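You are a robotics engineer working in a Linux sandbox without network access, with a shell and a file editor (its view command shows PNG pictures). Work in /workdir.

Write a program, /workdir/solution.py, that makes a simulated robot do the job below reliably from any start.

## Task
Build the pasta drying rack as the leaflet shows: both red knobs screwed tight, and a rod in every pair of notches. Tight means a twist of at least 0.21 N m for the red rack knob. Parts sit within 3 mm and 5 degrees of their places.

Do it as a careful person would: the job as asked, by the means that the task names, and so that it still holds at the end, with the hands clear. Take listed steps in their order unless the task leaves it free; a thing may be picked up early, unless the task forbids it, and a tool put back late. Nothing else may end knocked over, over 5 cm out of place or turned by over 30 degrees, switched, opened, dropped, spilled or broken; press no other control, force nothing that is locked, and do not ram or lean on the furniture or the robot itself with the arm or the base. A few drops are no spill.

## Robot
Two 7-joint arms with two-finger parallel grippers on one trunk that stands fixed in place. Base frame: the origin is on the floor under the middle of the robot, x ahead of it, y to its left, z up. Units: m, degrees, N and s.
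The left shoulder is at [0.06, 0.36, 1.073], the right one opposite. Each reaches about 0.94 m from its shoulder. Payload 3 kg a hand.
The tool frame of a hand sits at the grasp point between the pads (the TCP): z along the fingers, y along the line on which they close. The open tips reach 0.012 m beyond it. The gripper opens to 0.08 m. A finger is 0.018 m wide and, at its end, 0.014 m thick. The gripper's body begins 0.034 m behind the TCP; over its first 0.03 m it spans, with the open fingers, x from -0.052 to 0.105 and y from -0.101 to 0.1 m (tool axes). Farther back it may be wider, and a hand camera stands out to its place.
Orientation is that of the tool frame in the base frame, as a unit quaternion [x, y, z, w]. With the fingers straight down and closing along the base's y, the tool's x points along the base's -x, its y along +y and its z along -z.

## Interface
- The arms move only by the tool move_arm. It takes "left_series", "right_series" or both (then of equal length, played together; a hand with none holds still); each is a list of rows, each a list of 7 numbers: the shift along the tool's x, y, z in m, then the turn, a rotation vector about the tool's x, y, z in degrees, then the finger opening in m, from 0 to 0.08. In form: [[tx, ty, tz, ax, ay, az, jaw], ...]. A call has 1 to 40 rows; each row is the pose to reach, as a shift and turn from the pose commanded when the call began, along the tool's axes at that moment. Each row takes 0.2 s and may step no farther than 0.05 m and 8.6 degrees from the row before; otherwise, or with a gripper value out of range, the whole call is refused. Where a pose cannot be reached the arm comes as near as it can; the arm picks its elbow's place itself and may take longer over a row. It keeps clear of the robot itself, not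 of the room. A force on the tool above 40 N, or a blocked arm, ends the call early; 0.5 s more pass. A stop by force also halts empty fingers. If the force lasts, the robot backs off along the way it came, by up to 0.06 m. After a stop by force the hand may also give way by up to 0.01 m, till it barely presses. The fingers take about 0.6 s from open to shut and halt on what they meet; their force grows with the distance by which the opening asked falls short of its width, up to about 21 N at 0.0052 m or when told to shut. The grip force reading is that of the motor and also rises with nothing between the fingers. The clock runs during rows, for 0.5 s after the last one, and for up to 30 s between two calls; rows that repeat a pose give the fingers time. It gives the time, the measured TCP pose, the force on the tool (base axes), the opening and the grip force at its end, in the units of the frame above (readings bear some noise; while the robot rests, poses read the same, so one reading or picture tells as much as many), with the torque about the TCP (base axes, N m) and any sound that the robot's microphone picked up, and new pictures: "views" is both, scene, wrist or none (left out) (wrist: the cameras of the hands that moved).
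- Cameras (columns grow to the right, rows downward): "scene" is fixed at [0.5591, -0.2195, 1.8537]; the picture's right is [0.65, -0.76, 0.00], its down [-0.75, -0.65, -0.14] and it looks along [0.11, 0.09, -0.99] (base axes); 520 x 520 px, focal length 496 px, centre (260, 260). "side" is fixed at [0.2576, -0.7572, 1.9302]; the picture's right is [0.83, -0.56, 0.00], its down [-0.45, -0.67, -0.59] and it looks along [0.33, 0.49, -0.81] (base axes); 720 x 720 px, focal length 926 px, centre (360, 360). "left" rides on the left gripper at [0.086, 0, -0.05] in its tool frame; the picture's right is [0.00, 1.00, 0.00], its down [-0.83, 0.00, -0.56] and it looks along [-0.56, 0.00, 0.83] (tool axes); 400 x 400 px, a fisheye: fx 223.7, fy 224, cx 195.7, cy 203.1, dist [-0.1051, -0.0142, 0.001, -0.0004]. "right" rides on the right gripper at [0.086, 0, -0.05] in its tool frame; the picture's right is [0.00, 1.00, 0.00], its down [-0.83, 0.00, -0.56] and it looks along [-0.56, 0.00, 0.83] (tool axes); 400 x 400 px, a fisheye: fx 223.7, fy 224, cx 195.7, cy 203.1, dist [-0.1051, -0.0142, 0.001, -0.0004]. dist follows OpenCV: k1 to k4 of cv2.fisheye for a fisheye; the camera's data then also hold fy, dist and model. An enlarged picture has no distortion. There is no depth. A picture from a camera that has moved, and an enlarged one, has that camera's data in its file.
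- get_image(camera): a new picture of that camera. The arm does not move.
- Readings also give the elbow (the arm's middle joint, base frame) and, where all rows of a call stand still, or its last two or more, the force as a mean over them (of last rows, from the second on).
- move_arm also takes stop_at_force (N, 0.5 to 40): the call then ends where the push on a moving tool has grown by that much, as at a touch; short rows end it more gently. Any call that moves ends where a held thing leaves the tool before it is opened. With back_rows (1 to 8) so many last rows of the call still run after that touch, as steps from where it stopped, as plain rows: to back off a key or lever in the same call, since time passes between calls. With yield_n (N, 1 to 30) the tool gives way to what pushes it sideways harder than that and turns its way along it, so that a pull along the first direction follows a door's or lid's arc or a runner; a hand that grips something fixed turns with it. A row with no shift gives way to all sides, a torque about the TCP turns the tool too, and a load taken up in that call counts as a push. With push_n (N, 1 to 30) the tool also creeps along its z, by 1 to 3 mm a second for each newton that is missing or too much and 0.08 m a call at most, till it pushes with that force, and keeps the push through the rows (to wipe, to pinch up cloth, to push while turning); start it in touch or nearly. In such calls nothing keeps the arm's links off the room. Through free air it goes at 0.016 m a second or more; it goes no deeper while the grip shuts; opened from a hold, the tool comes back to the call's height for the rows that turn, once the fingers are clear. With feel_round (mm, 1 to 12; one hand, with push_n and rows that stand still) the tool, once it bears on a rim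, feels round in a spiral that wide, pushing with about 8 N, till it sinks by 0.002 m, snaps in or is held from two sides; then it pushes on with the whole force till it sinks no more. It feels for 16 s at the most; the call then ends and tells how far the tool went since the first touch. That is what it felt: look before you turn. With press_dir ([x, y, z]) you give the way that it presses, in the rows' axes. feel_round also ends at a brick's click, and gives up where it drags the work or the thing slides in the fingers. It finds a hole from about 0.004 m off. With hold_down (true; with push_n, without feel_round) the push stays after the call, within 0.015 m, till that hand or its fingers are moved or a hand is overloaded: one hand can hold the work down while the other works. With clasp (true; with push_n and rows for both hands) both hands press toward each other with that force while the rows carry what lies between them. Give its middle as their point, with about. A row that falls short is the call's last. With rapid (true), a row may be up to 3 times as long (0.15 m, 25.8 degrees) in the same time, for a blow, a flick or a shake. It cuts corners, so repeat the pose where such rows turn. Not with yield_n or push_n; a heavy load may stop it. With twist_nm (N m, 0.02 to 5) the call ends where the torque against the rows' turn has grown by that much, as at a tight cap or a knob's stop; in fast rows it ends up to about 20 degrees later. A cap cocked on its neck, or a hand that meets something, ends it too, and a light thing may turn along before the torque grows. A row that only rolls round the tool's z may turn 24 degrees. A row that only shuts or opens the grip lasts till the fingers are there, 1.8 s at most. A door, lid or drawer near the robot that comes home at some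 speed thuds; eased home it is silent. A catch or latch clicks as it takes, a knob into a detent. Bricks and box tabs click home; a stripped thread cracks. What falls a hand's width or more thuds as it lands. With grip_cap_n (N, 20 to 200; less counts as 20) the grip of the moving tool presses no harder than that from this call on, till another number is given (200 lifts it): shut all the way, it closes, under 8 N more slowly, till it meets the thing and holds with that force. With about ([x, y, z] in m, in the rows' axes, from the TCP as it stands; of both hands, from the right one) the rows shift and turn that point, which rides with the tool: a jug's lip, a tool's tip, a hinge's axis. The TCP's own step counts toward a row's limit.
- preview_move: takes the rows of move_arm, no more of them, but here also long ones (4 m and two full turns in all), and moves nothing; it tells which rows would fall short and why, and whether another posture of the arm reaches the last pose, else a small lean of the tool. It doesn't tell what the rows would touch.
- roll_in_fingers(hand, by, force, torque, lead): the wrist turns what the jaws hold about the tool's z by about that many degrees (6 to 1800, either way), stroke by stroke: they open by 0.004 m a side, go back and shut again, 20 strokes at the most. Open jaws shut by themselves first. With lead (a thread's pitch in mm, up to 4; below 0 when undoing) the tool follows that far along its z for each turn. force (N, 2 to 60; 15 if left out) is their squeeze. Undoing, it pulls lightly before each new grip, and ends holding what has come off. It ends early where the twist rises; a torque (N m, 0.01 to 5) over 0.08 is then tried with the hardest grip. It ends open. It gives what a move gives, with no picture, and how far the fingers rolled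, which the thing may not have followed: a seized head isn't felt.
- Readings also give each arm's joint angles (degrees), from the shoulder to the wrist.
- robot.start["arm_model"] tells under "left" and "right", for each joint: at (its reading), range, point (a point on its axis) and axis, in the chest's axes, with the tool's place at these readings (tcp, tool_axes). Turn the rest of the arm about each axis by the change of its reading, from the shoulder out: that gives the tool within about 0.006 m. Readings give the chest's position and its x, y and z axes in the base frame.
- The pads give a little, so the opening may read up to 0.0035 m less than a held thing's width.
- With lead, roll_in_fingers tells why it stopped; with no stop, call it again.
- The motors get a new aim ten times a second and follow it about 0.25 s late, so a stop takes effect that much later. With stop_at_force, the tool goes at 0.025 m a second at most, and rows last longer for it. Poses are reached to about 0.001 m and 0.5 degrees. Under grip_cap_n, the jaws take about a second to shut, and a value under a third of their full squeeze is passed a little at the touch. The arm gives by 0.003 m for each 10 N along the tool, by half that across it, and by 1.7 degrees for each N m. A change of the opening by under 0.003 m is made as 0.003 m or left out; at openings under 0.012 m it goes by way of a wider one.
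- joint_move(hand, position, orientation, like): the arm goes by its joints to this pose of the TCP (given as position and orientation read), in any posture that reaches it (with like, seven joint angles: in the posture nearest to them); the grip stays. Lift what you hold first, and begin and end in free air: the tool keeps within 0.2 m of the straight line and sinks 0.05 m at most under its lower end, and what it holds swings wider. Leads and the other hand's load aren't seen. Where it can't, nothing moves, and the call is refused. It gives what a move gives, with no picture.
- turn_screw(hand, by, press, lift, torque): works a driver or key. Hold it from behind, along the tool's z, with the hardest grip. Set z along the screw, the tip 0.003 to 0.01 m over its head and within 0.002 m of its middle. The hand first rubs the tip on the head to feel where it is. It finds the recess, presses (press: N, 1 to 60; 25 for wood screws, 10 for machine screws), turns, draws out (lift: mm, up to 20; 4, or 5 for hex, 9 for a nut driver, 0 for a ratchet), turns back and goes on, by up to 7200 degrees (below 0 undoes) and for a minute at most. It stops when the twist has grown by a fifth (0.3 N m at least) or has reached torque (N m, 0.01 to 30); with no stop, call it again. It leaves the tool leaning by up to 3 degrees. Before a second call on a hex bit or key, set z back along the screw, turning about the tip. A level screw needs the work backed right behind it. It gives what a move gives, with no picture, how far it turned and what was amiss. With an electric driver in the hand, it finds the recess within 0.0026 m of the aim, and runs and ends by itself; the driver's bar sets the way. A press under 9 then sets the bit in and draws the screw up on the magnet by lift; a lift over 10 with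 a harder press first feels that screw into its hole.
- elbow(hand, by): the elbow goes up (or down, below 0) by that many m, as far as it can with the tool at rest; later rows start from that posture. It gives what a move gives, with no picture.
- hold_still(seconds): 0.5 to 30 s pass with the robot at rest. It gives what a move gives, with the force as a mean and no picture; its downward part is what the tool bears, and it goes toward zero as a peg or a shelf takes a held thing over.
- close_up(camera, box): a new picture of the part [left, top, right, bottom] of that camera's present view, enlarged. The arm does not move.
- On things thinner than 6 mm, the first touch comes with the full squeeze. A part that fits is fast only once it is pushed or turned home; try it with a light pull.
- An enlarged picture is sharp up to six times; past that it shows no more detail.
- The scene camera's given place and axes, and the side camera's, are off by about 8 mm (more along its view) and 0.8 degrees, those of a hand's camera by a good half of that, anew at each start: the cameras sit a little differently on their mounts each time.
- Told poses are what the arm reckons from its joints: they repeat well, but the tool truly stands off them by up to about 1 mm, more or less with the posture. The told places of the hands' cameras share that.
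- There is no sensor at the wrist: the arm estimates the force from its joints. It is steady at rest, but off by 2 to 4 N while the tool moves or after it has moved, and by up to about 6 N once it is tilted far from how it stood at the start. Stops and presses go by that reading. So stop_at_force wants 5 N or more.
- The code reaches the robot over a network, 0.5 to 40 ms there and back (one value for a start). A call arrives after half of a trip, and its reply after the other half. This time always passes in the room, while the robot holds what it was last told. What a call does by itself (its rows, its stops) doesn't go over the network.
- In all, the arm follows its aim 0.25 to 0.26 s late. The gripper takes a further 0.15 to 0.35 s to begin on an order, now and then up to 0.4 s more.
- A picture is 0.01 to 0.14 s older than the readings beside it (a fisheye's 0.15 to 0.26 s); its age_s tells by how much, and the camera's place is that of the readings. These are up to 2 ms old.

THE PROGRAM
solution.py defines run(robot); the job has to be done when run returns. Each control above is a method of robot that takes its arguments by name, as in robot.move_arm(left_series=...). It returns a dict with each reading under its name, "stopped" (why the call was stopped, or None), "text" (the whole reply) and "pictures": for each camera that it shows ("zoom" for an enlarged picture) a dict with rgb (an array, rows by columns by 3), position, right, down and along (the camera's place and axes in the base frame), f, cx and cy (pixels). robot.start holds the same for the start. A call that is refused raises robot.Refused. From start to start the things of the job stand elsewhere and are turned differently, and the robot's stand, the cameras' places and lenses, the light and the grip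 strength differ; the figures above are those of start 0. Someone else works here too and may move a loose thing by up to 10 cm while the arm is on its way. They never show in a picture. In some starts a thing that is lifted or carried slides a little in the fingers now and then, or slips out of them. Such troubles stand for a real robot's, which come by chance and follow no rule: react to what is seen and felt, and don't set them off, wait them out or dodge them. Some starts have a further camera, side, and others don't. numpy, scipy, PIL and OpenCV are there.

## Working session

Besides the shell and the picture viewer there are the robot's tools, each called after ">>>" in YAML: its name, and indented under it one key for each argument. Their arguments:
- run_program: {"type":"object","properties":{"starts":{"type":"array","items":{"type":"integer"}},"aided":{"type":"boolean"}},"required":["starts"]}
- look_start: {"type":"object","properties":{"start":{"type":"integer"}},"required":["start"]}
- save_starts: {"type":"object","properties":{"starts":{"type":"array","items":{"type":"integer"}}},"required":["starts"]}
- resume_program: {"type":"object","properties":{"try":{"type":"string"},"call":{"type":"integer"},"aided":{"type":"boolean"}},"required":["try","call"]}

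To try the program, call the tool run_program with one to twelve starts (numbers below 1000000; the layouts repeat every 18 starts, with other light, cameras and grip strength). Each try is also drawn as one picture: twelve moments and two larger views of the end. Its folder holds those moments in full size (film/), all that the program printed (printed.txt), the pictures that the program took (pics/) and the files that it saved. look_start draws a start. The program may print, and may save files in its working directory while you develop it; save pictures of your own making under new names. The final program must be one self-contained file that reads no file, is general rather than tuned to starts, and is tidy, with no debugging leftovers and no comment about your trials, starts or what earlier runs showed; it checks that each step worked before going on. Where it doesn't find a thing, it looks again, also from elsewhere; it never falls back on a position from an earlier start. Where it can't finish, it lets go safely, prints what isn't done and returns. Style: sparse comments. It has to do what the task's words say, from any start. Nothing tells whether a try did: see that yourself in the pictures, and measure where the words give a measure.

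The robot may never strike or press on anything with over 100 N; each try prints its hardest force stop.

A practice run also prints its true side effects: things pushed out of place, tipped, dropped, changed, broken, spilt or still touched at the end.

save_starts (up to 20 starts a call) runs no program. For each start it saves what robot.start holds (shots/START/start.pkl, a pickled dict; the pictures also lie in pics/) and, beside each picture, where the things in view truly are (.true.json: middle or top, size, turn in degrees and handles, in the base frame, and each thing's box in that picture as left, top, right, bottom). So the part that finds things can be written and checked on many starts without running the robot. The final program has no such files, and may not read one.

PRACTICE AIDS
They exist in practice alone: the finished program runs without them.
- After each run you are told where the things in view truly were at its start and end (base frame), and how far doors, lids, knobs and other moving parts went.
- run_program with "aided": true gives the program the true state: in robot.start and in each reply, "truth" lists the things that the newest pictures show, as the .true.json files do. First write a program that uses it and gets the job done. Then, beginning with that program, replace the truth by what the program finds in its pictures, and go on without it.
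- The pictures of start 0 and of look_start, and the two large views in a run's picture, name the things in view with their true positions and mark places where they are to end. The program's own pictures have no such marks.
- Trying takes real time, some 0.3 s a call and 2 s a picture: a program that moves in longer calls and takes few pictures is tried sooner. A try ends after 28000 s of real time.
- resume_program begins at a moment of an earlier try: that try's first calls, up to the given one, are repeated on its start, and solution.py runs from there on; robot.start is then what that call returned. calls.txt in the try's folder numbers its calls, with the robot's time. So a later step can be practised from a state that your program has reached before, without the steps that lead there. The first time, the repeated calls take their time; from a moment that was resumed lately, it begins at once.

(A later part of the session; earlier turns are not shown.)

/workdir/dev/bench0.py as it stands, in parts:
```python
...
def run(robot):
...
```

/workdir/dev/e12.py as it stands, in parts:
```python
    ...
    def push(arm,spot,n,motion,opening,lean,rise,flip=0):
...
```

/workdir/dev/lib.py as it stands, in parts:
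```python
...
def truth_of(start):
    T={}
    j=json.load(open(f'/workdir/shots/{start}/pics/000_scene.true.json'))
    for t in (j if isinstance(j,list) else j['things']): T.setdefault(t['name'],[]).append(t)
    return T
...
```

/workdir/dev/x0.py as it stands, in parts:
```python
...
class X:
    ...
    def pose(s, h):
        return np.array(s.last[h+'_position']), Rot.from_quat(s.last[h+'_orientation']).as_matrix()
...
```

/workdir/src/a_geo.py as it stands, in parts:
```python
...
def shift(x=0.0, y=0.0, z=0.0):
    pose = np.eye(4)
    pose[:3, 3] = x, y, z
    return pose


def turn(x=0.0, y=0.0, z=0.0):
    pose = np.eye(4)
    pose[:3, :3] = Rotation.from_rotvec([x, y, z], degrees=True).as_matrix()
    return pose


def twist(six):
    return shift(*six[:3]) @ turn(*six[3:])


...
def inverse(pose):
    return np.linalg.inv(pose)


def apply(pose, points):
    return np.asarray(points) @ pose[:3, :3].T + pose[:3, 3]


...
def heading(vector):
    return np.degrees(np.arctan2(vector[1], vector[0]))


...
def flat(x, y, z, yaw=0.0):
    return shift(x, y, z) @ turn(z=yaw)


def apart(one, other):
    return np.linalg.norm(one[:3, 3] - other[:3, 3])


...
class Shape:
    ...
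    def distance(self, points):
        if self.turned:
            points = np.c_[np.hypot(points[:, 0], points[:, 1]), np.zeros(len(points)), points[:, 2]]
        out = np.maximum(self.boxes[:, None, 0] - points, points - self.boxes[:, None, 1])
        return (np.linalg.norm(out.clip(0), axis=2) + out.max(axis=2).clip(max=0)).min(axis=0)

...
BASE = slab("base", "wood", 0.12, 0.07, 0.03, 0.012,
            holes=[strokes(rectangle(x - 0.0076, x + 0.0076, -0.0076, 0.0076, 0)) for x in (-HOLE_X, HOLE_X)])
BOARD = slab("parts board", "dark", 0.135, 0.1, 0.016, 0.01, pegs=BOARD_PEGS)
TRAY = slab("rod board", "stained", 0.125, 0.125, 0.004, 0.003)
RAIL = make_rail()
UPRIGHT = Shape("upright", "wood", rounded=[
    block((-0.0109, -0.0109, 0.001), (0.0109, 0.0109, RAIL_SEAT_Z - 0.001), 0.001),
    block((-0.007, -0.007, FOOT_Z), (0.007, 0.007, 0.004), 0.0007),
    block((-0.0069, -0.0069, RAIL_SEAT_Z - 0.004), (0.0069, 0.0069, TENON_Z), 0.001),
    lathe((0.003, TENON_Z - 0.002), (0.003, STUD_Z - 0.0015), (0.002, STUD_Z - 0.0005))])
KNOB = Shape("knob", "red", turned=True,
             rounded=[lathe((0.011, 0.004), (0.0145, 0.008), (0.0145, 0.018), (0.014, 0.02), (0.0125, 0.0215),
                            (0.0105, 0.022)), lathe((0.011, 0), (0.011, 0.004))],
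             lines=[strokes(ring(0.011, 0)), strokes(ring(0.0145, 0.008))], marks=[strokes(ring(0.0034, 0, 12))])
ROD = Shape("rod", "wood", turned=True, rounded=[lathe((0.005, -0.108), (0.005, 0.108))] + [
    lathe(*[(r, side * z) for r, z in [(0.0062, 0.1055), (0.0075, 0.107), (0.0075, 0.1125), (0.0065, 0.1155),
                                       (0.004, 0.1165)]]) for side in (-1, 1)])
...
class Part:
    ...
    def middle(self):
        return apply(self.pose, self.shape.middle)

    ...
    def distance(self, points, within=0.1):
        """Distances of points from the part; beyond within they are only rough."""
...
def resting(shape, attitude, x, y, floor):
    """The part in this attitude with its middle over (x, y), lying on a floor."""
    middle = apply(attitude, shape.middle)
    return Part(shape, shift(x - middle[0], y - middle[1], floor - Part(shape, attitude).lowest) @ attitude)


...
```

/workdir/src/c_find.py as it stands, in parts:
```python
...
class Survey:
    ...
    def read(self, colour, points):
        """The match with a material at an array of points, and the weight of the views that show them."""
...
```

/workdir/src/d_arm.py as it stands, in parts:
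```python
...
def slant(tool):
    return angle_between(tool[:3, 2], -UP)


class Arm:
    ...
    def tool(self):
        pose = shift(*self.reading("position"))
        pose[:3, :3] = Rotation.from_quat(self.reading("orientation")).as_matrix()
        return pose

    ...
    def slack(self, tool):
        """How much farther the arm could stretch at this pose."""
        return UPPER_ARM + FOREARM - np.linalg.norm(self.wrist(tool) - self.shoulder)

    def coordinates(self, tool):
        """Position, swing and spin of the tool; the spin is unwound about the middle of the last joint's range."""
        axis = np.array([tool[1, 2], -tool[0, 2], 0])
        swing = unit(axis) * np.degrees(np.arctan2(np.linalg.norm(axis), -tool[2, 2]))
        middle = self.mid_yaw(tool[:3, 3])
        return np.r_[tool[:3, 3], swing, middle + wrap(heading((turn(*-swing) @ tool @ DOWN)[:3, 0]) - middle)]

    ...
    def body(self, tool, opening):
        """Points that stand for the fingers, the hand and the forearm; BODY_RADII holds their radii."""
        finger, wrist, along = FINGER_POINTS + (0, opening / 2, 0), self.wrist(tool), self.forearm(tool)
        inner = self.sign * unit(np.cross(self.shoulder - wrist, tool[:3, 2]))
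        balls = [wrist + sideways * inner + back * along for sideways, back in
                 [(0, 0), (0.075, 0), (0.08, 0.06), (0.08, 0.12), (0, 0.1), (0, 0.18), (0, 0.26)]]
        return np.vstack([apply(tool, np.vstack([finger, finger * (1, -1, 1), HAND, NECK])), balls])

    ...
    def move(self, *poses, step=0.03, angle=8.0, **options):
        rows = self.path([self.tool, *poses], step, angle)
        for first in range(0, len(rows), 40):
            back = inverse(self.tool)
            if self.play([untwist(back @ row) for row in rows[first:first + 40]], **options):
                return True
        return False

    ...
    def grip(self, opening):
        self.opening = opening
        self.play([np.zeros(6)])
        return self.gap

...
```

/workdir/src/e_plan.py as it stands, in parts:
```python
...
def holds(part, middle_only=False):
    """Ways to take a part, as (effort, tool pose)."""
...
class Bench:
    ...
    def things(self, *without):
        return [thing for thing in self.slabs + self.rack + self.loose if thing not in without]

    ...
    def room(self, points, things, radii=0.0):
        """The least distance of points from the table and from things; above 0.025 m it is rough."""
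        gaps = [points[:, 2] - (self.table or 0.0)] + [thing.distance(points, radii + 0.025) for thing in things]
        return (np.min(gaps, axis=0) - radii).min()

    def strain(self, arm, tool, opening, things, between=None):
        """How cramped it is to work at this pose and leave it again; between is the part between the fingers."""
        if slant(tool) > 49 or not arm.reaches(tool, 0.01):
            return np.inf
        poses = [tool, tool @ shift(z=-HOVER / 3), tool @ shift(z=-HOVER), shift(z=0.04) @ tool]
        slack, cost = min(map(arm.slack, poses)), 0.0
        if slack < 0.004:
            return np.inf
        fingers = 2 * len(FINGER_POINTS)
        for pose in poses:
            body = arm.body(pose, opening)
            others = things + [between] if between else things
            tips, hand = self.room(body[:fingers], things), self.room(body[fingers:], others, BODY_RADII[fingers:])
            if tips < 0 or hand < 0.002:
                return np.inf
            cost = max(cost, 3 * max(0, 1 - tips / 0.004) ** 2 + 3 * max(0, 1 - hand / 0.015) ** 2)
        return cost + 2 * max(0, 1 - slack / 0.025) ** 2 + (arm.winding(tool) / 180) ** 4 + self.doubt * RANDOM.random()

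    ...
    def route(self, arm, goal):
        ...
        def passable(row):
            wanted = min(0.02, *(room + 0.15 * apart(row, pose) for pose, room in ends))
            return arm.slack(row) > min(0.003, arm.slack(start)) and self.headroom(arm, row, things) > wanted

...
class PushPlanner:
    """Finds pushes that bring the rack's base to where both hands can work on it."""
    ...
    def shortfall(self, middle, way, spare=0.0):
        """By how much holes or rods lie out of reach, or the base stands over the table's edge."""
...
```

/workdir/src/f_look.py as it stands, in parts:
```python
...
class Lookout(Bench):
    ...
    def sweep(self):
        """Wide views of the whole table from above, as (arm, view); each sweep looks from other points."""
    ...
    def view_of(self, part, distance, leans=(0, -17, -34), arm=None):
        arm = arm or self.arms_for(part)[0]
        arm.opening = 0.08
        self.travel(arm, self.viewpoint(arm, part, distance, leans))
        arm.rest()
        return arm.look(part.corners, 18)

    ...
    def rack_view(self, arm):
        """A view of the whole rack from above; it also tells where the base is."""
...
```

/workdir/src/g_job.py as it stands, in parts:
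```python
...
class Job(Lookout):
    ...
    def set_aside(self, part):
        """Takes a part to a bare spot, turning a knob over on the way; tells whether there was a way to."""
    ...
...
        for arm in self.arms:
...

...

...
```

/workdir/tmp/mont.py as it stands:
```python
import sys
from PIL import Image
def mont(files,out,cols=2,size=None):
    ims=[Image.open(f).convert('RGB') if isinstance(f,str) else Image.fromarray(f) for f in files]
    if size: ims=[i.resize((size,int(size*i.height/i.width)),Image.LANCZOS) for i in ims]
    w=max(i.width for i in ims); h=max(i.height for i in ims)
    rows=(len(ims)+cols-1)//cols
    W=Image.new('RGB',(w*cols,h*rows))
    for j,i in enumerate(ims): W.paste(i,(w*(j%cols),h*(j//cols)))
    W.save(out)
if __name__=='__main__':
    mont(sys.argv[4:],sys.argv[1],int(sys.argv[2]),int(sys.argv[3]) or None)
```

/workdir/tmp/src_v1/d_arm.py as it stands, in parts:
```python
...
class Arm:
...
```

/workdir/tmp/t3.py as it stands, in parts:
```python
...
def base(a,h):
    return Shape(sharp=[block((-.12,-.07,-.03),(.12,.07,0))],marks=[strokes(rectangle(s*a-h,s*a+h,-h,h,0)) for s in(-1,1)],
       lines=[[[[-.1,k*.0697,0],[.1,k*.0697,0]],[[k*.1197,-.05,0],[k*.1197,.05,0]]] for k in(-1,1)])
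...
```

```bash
                    raise Setback("the base does not slide")
                self.measure_base(0.01, arm)
                return True
        return False

    def crowded(self, part):
        """Whether the rack will be in the way of the hand that takes this part."""
        things = self.things(part) + [place.on(self.base) for place in PLACES[:6] if place not in self.filled]

        def ease(obstacles):
            return min(effort + self.strain(self.left, hold, OPENING[part.shape], obstacles, part)
                       for effort, hold in holds(part, middle_only=True))

        return ease(things) > ease(self.things(part)) + 2.5

    def advance(self):
        """Does the next step; tells whether there was one."""
        for part in self.loose:
            if part.shape in (RAIL, KNOB) and part.tilt > 40 and (part.shape is RAIL and self.tip(part) or self.set_aside(part)):
                return True
        if self.pushes < 14 and len(self.filled) < len(PLACES) and self.push_base():
            return True
        for part in self.loose:
            if part.shape in (RAIL, KNOB) and not self.filled and self.crowded(part) and self.set_aside(part):
                return True
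        for place in self.filled:
            if place.shape is KNOB and place not in self.tight:
                self.tighten(place)
                return True
        for shape, arm in (UPRIGHT, self.left), (RAIL, self.left), (KNOB, self.left), (ROD, self.right):
            empty = [place for place in PLACES if place.shape is shape and place not in self.filled]
            askew = [place for place in self.filled if place.shape is RAIL and place not in self.true]
            if shape is ROD and askew:
                self.square(askew[0])
                return True
            if empty:
                away = np.sign(self.base.pose[:3, 1] @ (self.base.middle - arm.shoulder))
                place = max(empty, key=lambda one: (away * one.offset[1, 3], apart(one.on(self.base).pose, arm.home)))
                if self.mount(place) or any(self.set_aside(part) for part in self.loose if part.shape is shape):
                    return True
                raise Setback(f"no {shape.name} can be taken" if not self.missing(shape) else f"a {shape.name} was not found")
        return False

    def let_go(self):
        """Frees both hands, setting down what they carry."""
        for arm in self.arms:
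            if arm.load and arm.gap < WIDTHS[arm.load][0]:
                arm.load = None
            if arm.load:
                arm.move(arm.drawn_in(shift(z=0.035) @ arm.tool), step=0.01)
                held, things = arm.carried, self.things() + [place.on(self.base) for place in PLACES]
                spots = self.free_spots(arm, held, things)
                for _, pose in self.set_downs(arm, arm.load, arm.grasp, arm.tool, spots, things):
                    if self.strain(arm, pose @ inverse(arm.grasp), OPENING[arm.load], things) < np.inf:
                        self.put_down(arm, pose)
                        break
            elif arm.tool[2, 3] < arm.home[2, 3] - 0.05:
                arm.grip(min(0.08, max(0.015, arm.gap + 0.01 * (arm.opening == 0))))
                arm.move(arm.drawn_in(arm.tool @ shift(z=-0.04)), step=0.01)

    def park(self):
        for arm in self.arms:
            self.travel(arm, arm.home)

    def undone(self):
        empty = [place.shape.name for place in PLACES if place not in self.filled]
        report = [f"{empty.count(name)} x {name} not in place" for name in dict.fromkeys(empty)]
        return report + ["a knob is not tight" for place in self.filled if place.shape is KNOB and place not in self.tight]

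    def build(self):
        for arm in self.arms:
            arm.move(arm.drawn_in(shift(z=max(0, arm.home[2, 3] - arm.tool[2, 3])) @ arm.tool))
        for _ in range(12):
            try:
                self.let_go()
                self.review()
                for _ in range(60):
                    if not self.advance():
                        self.inspect_rack()
                        if not self.undone():
                            return
            except Setback as setback:
                print(f"setback: {setback}")
                self.doubt, self.rails = self.doubt + 0.3, None
                self.tight &= set(self.filled)


def run(robot):
    job = Job(robot)
    job.build()
    for step in job.let_go, job.park:
        try:
            step()
        except Setback as setback:
            print(f"setback: {setback}")
    print("not done: " + "; ".join(job.undone()) if job.undone() else "the rack is built")
E
python3 - <<'E'
exec(open('/workdir/dev/lib.py').read()); print('ok')
E
```

```text
ok
```

```bash
cd /workdir && cat > dev/mock.py <<'E'
exec(open('/workdir/dev/lib.py').read())
import types, traceback
def true_parts(T):
    P=[]
    for n,ts in T.items():
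      for t in ts:
        c=np.array(t['centre'])
        if 'upright' in n: P.append(Part(UPRIGHT,flat(*c,t['yaw'])@shift(z=-.0795)))
        if 'rail' in n: P.append(Part(RAIL,flat(*c,t['yaw']+90)@turn(x=t['tilt'])@shift(z=-.009)))
        if 'knob' in n: P.append(Part(KNOB,flat(*c,t['yaw'])@turn(x=t['tilt'])@shift(z=-.011)))
        if 'drying rod' in n: P.append(Part(ROD,flat(*c,t['yaw'])@turn(x=t['tilt'])))
    return P
def fit(part,views,spread,frame=None,screens=()): return Part(part.shape,part.pose.copy()),1.0
Arm.look=lambda self,*a,**k: types.SimpleNamespace(eye=(self.tool@self.mount)[:3,3])
class R:
    class Refused(Exception): pass
class Mock(Job):
    def __init__(self,s):
        r=R(); r.start=pickle.load(open(f'/workdir/shots/{s}/start.pkl','rb')); self.s=s
        super().__init__(r); self.readings=dict(r.start); self.rows=0; self.notes=[]; self.first=True; self.worst=1
    def call(self,name,**a):
        for arm in self.arms:
            rows=a.get(arm.side+'_series')
            if rows:
                T=arm.tool; self.rows+=len(rows)+2.5
                for r in rows: self.worst=min(self.worst,arm.slack(T@twist(np.array(r[:6]))))
                P=T@twist(np.array(rows[-1][:6]))
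                self.readings[arm.side+'_position']=P[:3,3]; self.readings[arm.side+'_orientation']=Rotation.from_matrix(P[:3,:3]).as_quat()
                self.readings[arm.side+'_finger_gap']=rows[-1][6] or self.width
        return dict(stopped=None,text='')
    def review(self):
        self.sweep()
        if not self.first: return
        self.first=False
        T=truth_of(self.s); self.table=.74; self.loose=true_parts(T); b=T['pasta rack base'][0]
        self.base=Part(BASE,flat(*b['centre'],b['yaw'])@shift(z=.015))
        U=sorted([p.middle for p in self.loose if p.shape is UPRIGHT],key=lambda m:m[0])
        self.board=Part(BOARD,flat(*U[0][:2],.756,heading(U[1]-U[0]))@shift(-.015,.06))
        rods=[p for p in self.loose if p.shape is ROD]
        self.tray=Part(TRAY,flat(*np.mean([r.middle for r in rods],axis=0)[:2],.744,heading(rods[0].pose[:3,2])))
        left=self.tray.middle[1]+1.08
        self.brink=np.float32(np.minimum(GRID[...,0]-.552,min(left,.74)-GRID[...,1])); self.ground=np.float32(np.minimum(self.brink,np.minimum(.98-GRID[...,0],GRID[...,1]+.3)))
        for p in self.loose:
            if p.shape in (RAIL,KNOB): self.view_of(p,.18 if p.shape is KNOB else .27)
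    def examine(self,part):
        self.view_of(part,.18 if part.shape is KNOB else .27)
        x,y,_=part.middle
        if part.shape is KNOB:
            A=turn() if part.tilt<40 else turn(x=180) if part.tilt>150 else turn(z=heading(part.pose[:3,2]))@turn(y=90)
            part.pose=resting(KNOB,A,x,y,.74).pose
        elif getattr(self,'tipping',0): part.pose=resting(RAIL,turn(z=heading(part.pose[:3,0])),x,y,.74).pose
    def tip(self,r):
        self.tipping=1; ok=super().tip(r); self.tipping=0
        if ok: self.notes.append('tip')
        return ok
    def take(self,arm,part,hold):
        self.width=np.mean(WIDTHS[part.shape]); super().take(arm,part,hold); self.pick='%s%s%d'%(part.shape.name[:3],arm.side[0].upper(),slant(hold))
    def release(self,arm,*a):
        self.notes.append(self.pick+'>%d'%slant(arm.tool)+('@%.2f,%.2f'%tuple(arm.tool[:2,3]) if arm.tool[2,3]<.8 else '')); return super().release(arm,*a)
    def screw(self,arm,place,axis):
        arm.grip(.038); arm.move(shift(z=.05)@arm.tool); self.tight.add(place); self.notes.append(self.pick)
    def inspect_rack(self): self.rack_view(self.left); self.view_of(Part(BASE, self.base.pose @ shift(z=0.1)), 0.36, (0, -17), self.left)
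    def push_base(self):
        ok=super().push_base()
        if ok: self.notes.append('push(%.3f,%.3f,%d)'%(*self.base.middle[:2],heading(self.base.pose[:3,0])))
        return ok
for s in eval(sys.argv[1]):
    t=time.time(); m=Mock(s)
    try: m.build(); m.park()
    except Exception: traceback.print_exc()
    P=PushPlanner(m)
    print(s,m.undone() or 'OK','cpu %d sim %d short %.3f slack %.3f'%(time.time()-t,m.rows*.2,P.shortfall(*P.start),m.worst),' '.join(m.notes),flush=True)
E
timeout 550 python3 dev/mock.py "[5]" 2>&1 | tail -20
```

```text
setback: no clear way for the left hand
5 OK cpu 54 sim 467 short 0.000 slack 0.022 raiL8>8@0.72,0.60 knoL25>46@0.62,0.68 raiL8>8@0.72,0.60 knoL47>25@0.62,0.65 tip uprL45>44 uprL45>44 raiL8>8 raiL8>8 knoL0 knoL0 rodR7>37 rodR0>37 rodR0>30 rodR0>30 rodR7>7 rodR0>37 rodR7>37 rodR15>37
```

```bash
cd /workdir && cat > tmp/m1.py <<'E'
import sys; sys.argv=['x','[]']
exec(open('/workdir/dev/mock.py').read())
m=Mock(5); m.review()
up=min([p for p in m.loose if p.shape is UPRIGHT],key=lambda p:p.middle[0]); th=m.things(up)
for e,h in holds(up):
    s=m.strain(m.left,h,.036,th,up)
    if s<np.inf:
        b=m.left.body(h,.036); d=np.min([t.distance(b,1) for t in th+[up]],axis=0)-BODY_RADII; i=200+d[200:].argmin()
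        print(round(e,2),round(s,2),'yaw %d slant %d'%(m.left.coordinates(h)[6],slant(h)),'slack %.3f'%m.left.slack(h),'tips %.4f hand %.4f'%(m.room(b[:200],th),d[200:].min()),apply(inverse(h),b[i]))
r=[p for p in m.loose if p.shape is RAIL and p.tilt>40][0]; print(m.set_aside(r)); r=m.loose[-1]; print(r.pose, r.lowest)
import cProfile,pstats
m=Mock(5); cProfile.run('m.build()','/tmp/prof'); pstats.Stats('/tmp/prof').sort_stats('cumtime').print_stats(22)
E
python3 tmp/m1.py 2>&1 | cut -c1-150 | grep -v '^$'
```

```text
0.0 2.07 yaw -99 slant 20 slack 0.067 tips 0.0190 hand 0.0026 [-0.012   0.0673 -0.034 ]
0.5 1.57 yaw -99 slant 30 slack 0.060 tips 0.0190 hand 0.0042 [-0.012   0.0673 -0.034 ]
1.25 0.03 yaw -98 slant 45 slack 0.046 tips 0.0198 hand 0.0138 [-0.02  -0.004 -0.034]
0.0 2.01 yaw -9 slant 20 slack 0.143 tips 0.0464 hand 0.0027 [-0.012 -0.004 -0.034]
0.5 1.55 yaw -9 slant 30 slack 0.169 tips 0.0452 hand 0.0042 [-0.012 -0.004 -0.034]
1.25 0.02 yaw -9 slant 45 slack 0.198 tips 0.0501 hand 0.0138 [-0.02  -0.004 -0.034]
0.0 2.33 yaw 81 slant 20 slack 0.081 tips 0.0190 hand 0.0026 [-0.012  -0.0673 -0.034 ]
0.5 1.87 yaw 81 slant 30 slack 0.080 tips 0.0190 hand 0.0040 [-0.012  -0.0673 -0.034 ]
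1.25 0.3 yaw 81 slant 45 slack 0.077 tips 0.0198 hand 0.0137 [-0.02   -0.0673 -0.034 ]
Traceback (most recent call last):
  File "/workdir/tmp/m1.py", line 10, in <module>
    r=[p for p in m.loose if p.shape is RAIL and p.tilt>40][0]; print(m.set_aside(r)); r=m.loose[-1]; print(r.pose, r.lowest)
                                                                      ~~~~~~~~~~~^^^
  File "/workdir/src/g_job.py", line 306, in set_aside
    part = self.put_down(arm, pose)
  File "/workdir/src/g_job.py", line 293, in put_down
    self.carry(arm, shift(z=0.035) @ pose)
    ~~~~~~~~~~^^^^^^^^^^^^^^^^^^^^^^^^^^^^
  File "/workdir/src/g_job.py", line 68, in carry
    self.travel(arm, pose @ inverse(arm.grasp))
    ~~~~~~~~~~~^^^^^^^^^^^^^^^^^^^^^^^^^^^^^^^^
  File "/workdir/src/e_plan.py", line 207, in travel
    arm.move(*self.route(arm, goal), step=0.04)
              ~~~~~~~~~~^^^^^^^^^^^
  File "/workdir/src/e_plan.py", line 200, in route
    raise Setback(f"no clear way for the {arm.side} hand")
Setback: no clear way for the left hand
```

```bash
cd /workdir && python3 - <<'E'
s=open('src/e_plan.py').read()
s=s.replace('''            others = things + [between] if between else things
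            tips, hand = self.room(body[:fingers], things), self.room(body[fingers:], others, BODY_RADII[fingers:])
            if tips < 0 or hand < 0.002:
                return np.inf
            cost = max(cost, 3 * max(0, 1 - tips / 0.004) ** 2 + 3 * max(0, 1 - hand / 0.015) ** 2)
''','''            tips, hand = self.room(body[:fingers], things), self.room(body[fingers:], things, BODY_RADII[fingers:])
            own = self.room(body[fingers:], [between], BODY_RADII[fingers:]) if between else np.inf
            if tips < 0 or min(hand, own) < 0.002:
                return np.inf
            cost = max(cost, 3 * max(0, 1 - tips / 0.004) ** 2 + 3 * max(0, 1 - min(hand, own + 0.01) / 0.015) ** 2)
''')
s=s.replace("room + 0.15 * apart(row, pose) for","room + 0.15 * np.hypot(*(row - pose)[:2, 3]) for")
open('src/e_plan.py','w').write(s)
E
python3 tmp/m1.py 2>&1 | cut -c1-150 | grep -v '^$' | tail -36
```

```text
1.25 0.0 yaw -9 slant 45 slack 0.198 tips 0.0501 hand 0.0138 [-0.02  -0.004 -0.034]
0.0 2.33 yaw 81 slant 20 slack 0.081 tips 0.0190 hand 0.0026 [-0.012  -0.0673 -0.034 ]
0.5 1.87 yaw 81 slant 30 slack 0.080 tips 0.0190 hand 0.0040 [-0.012  -0.0673 -0.034 ]
1.25 0.3 yaw 81 slant 45 slack 0.077 tips 0.0198 hand 0.0137 [-0.02   -0.0673 -0.034 ]
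True
[[ 0.8572  0.     -0.515   0.7246]
 [-0.515  -0.     -0.8572  0.5877]
 [-0.      1.      0.      0.7518]
 [ 0.      0.      0.      1.    ]] 0.7389999999997555
Wed Dec 30 02:31:35 2026    /tmp/prof
         36536869 function calls (36534411 primitive calls) in 65.244 seconds
   Ordered by: cumulative time
   List reduced from 289 to 22 due to restriction <22>
   ncalls  tottime  percall  cumtime  percall filename:lineno(function)
        1    0.000    0.000   65.244   65.244 {built-in method builtins.exec}
        1    0.000    0.000   65.244   65.244 <string>:1(<module>)
        1    0.000    0.000   65.244   65.244 /workdir/src/g_job.py:436(build)
       22    0.001    0.000   64.576    2.935 /workdir/src/g_job.py:382(advance)
   820650    9.881    0.000   51.467    0.000 /workdir/src/a_geo.py:262(distance)
       18    0.089    0.005   45.430    2.524 /workdir/src/e_plan.py:98(choose)
        4    0.000    0.000   38.761    9.690 /workdir/src/g_job.py:300(set_aside)
        4    0.001    0.000   37.772    9.443 /workdir/src/e_plan.py:169(plan_set_down)
     9835    0.262    0.000   36.401    0.004 /workdir/src/e_plan.py:80(strain)
    57425    0.926    0.000   35.181    0.001 /workdir/src/e_plan.py:75(room)
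  2369428   22.637    0.000   22.637    0.000 {method 'reduce' of 'numpy.ufunc' objects}
   860344    0.428    0.000   19.904    0.000 {method 'max' of 'numpy.ndarray' objects}
49430/47024    0.088    0.000   13.460    0.000 {built-in method builtins.min}
       14    0.000    0.000   12.461    0.890 /workdir/src/g_job.py:275(mount)
     8698    0.131    0.000   11.239    0.001 /workdir/src/e_plan.py:151(set_downs)
   844533    0.652    0.000   10.637    0.000 /workdir/src/a_geo.py:43(inverse)
   269979    0.211    0.000    9.925    0.000 /workdir/src/e_plan.py:165(<genexpr>)
       16    0.013    0.001    9.917    0.620 <string>:63(push_base)
       16    0.000    0.000    9.904    0.619 /workdir/src/g_job.py:336(push_base)
       16    0.001    0.000    9.900    0.619 /workdir/src/e_plan.py:247(__init__)
       48    0.001    0.000    9.899    0.206 /workdir/src/e_plan.py:250(<genexpr>)
```

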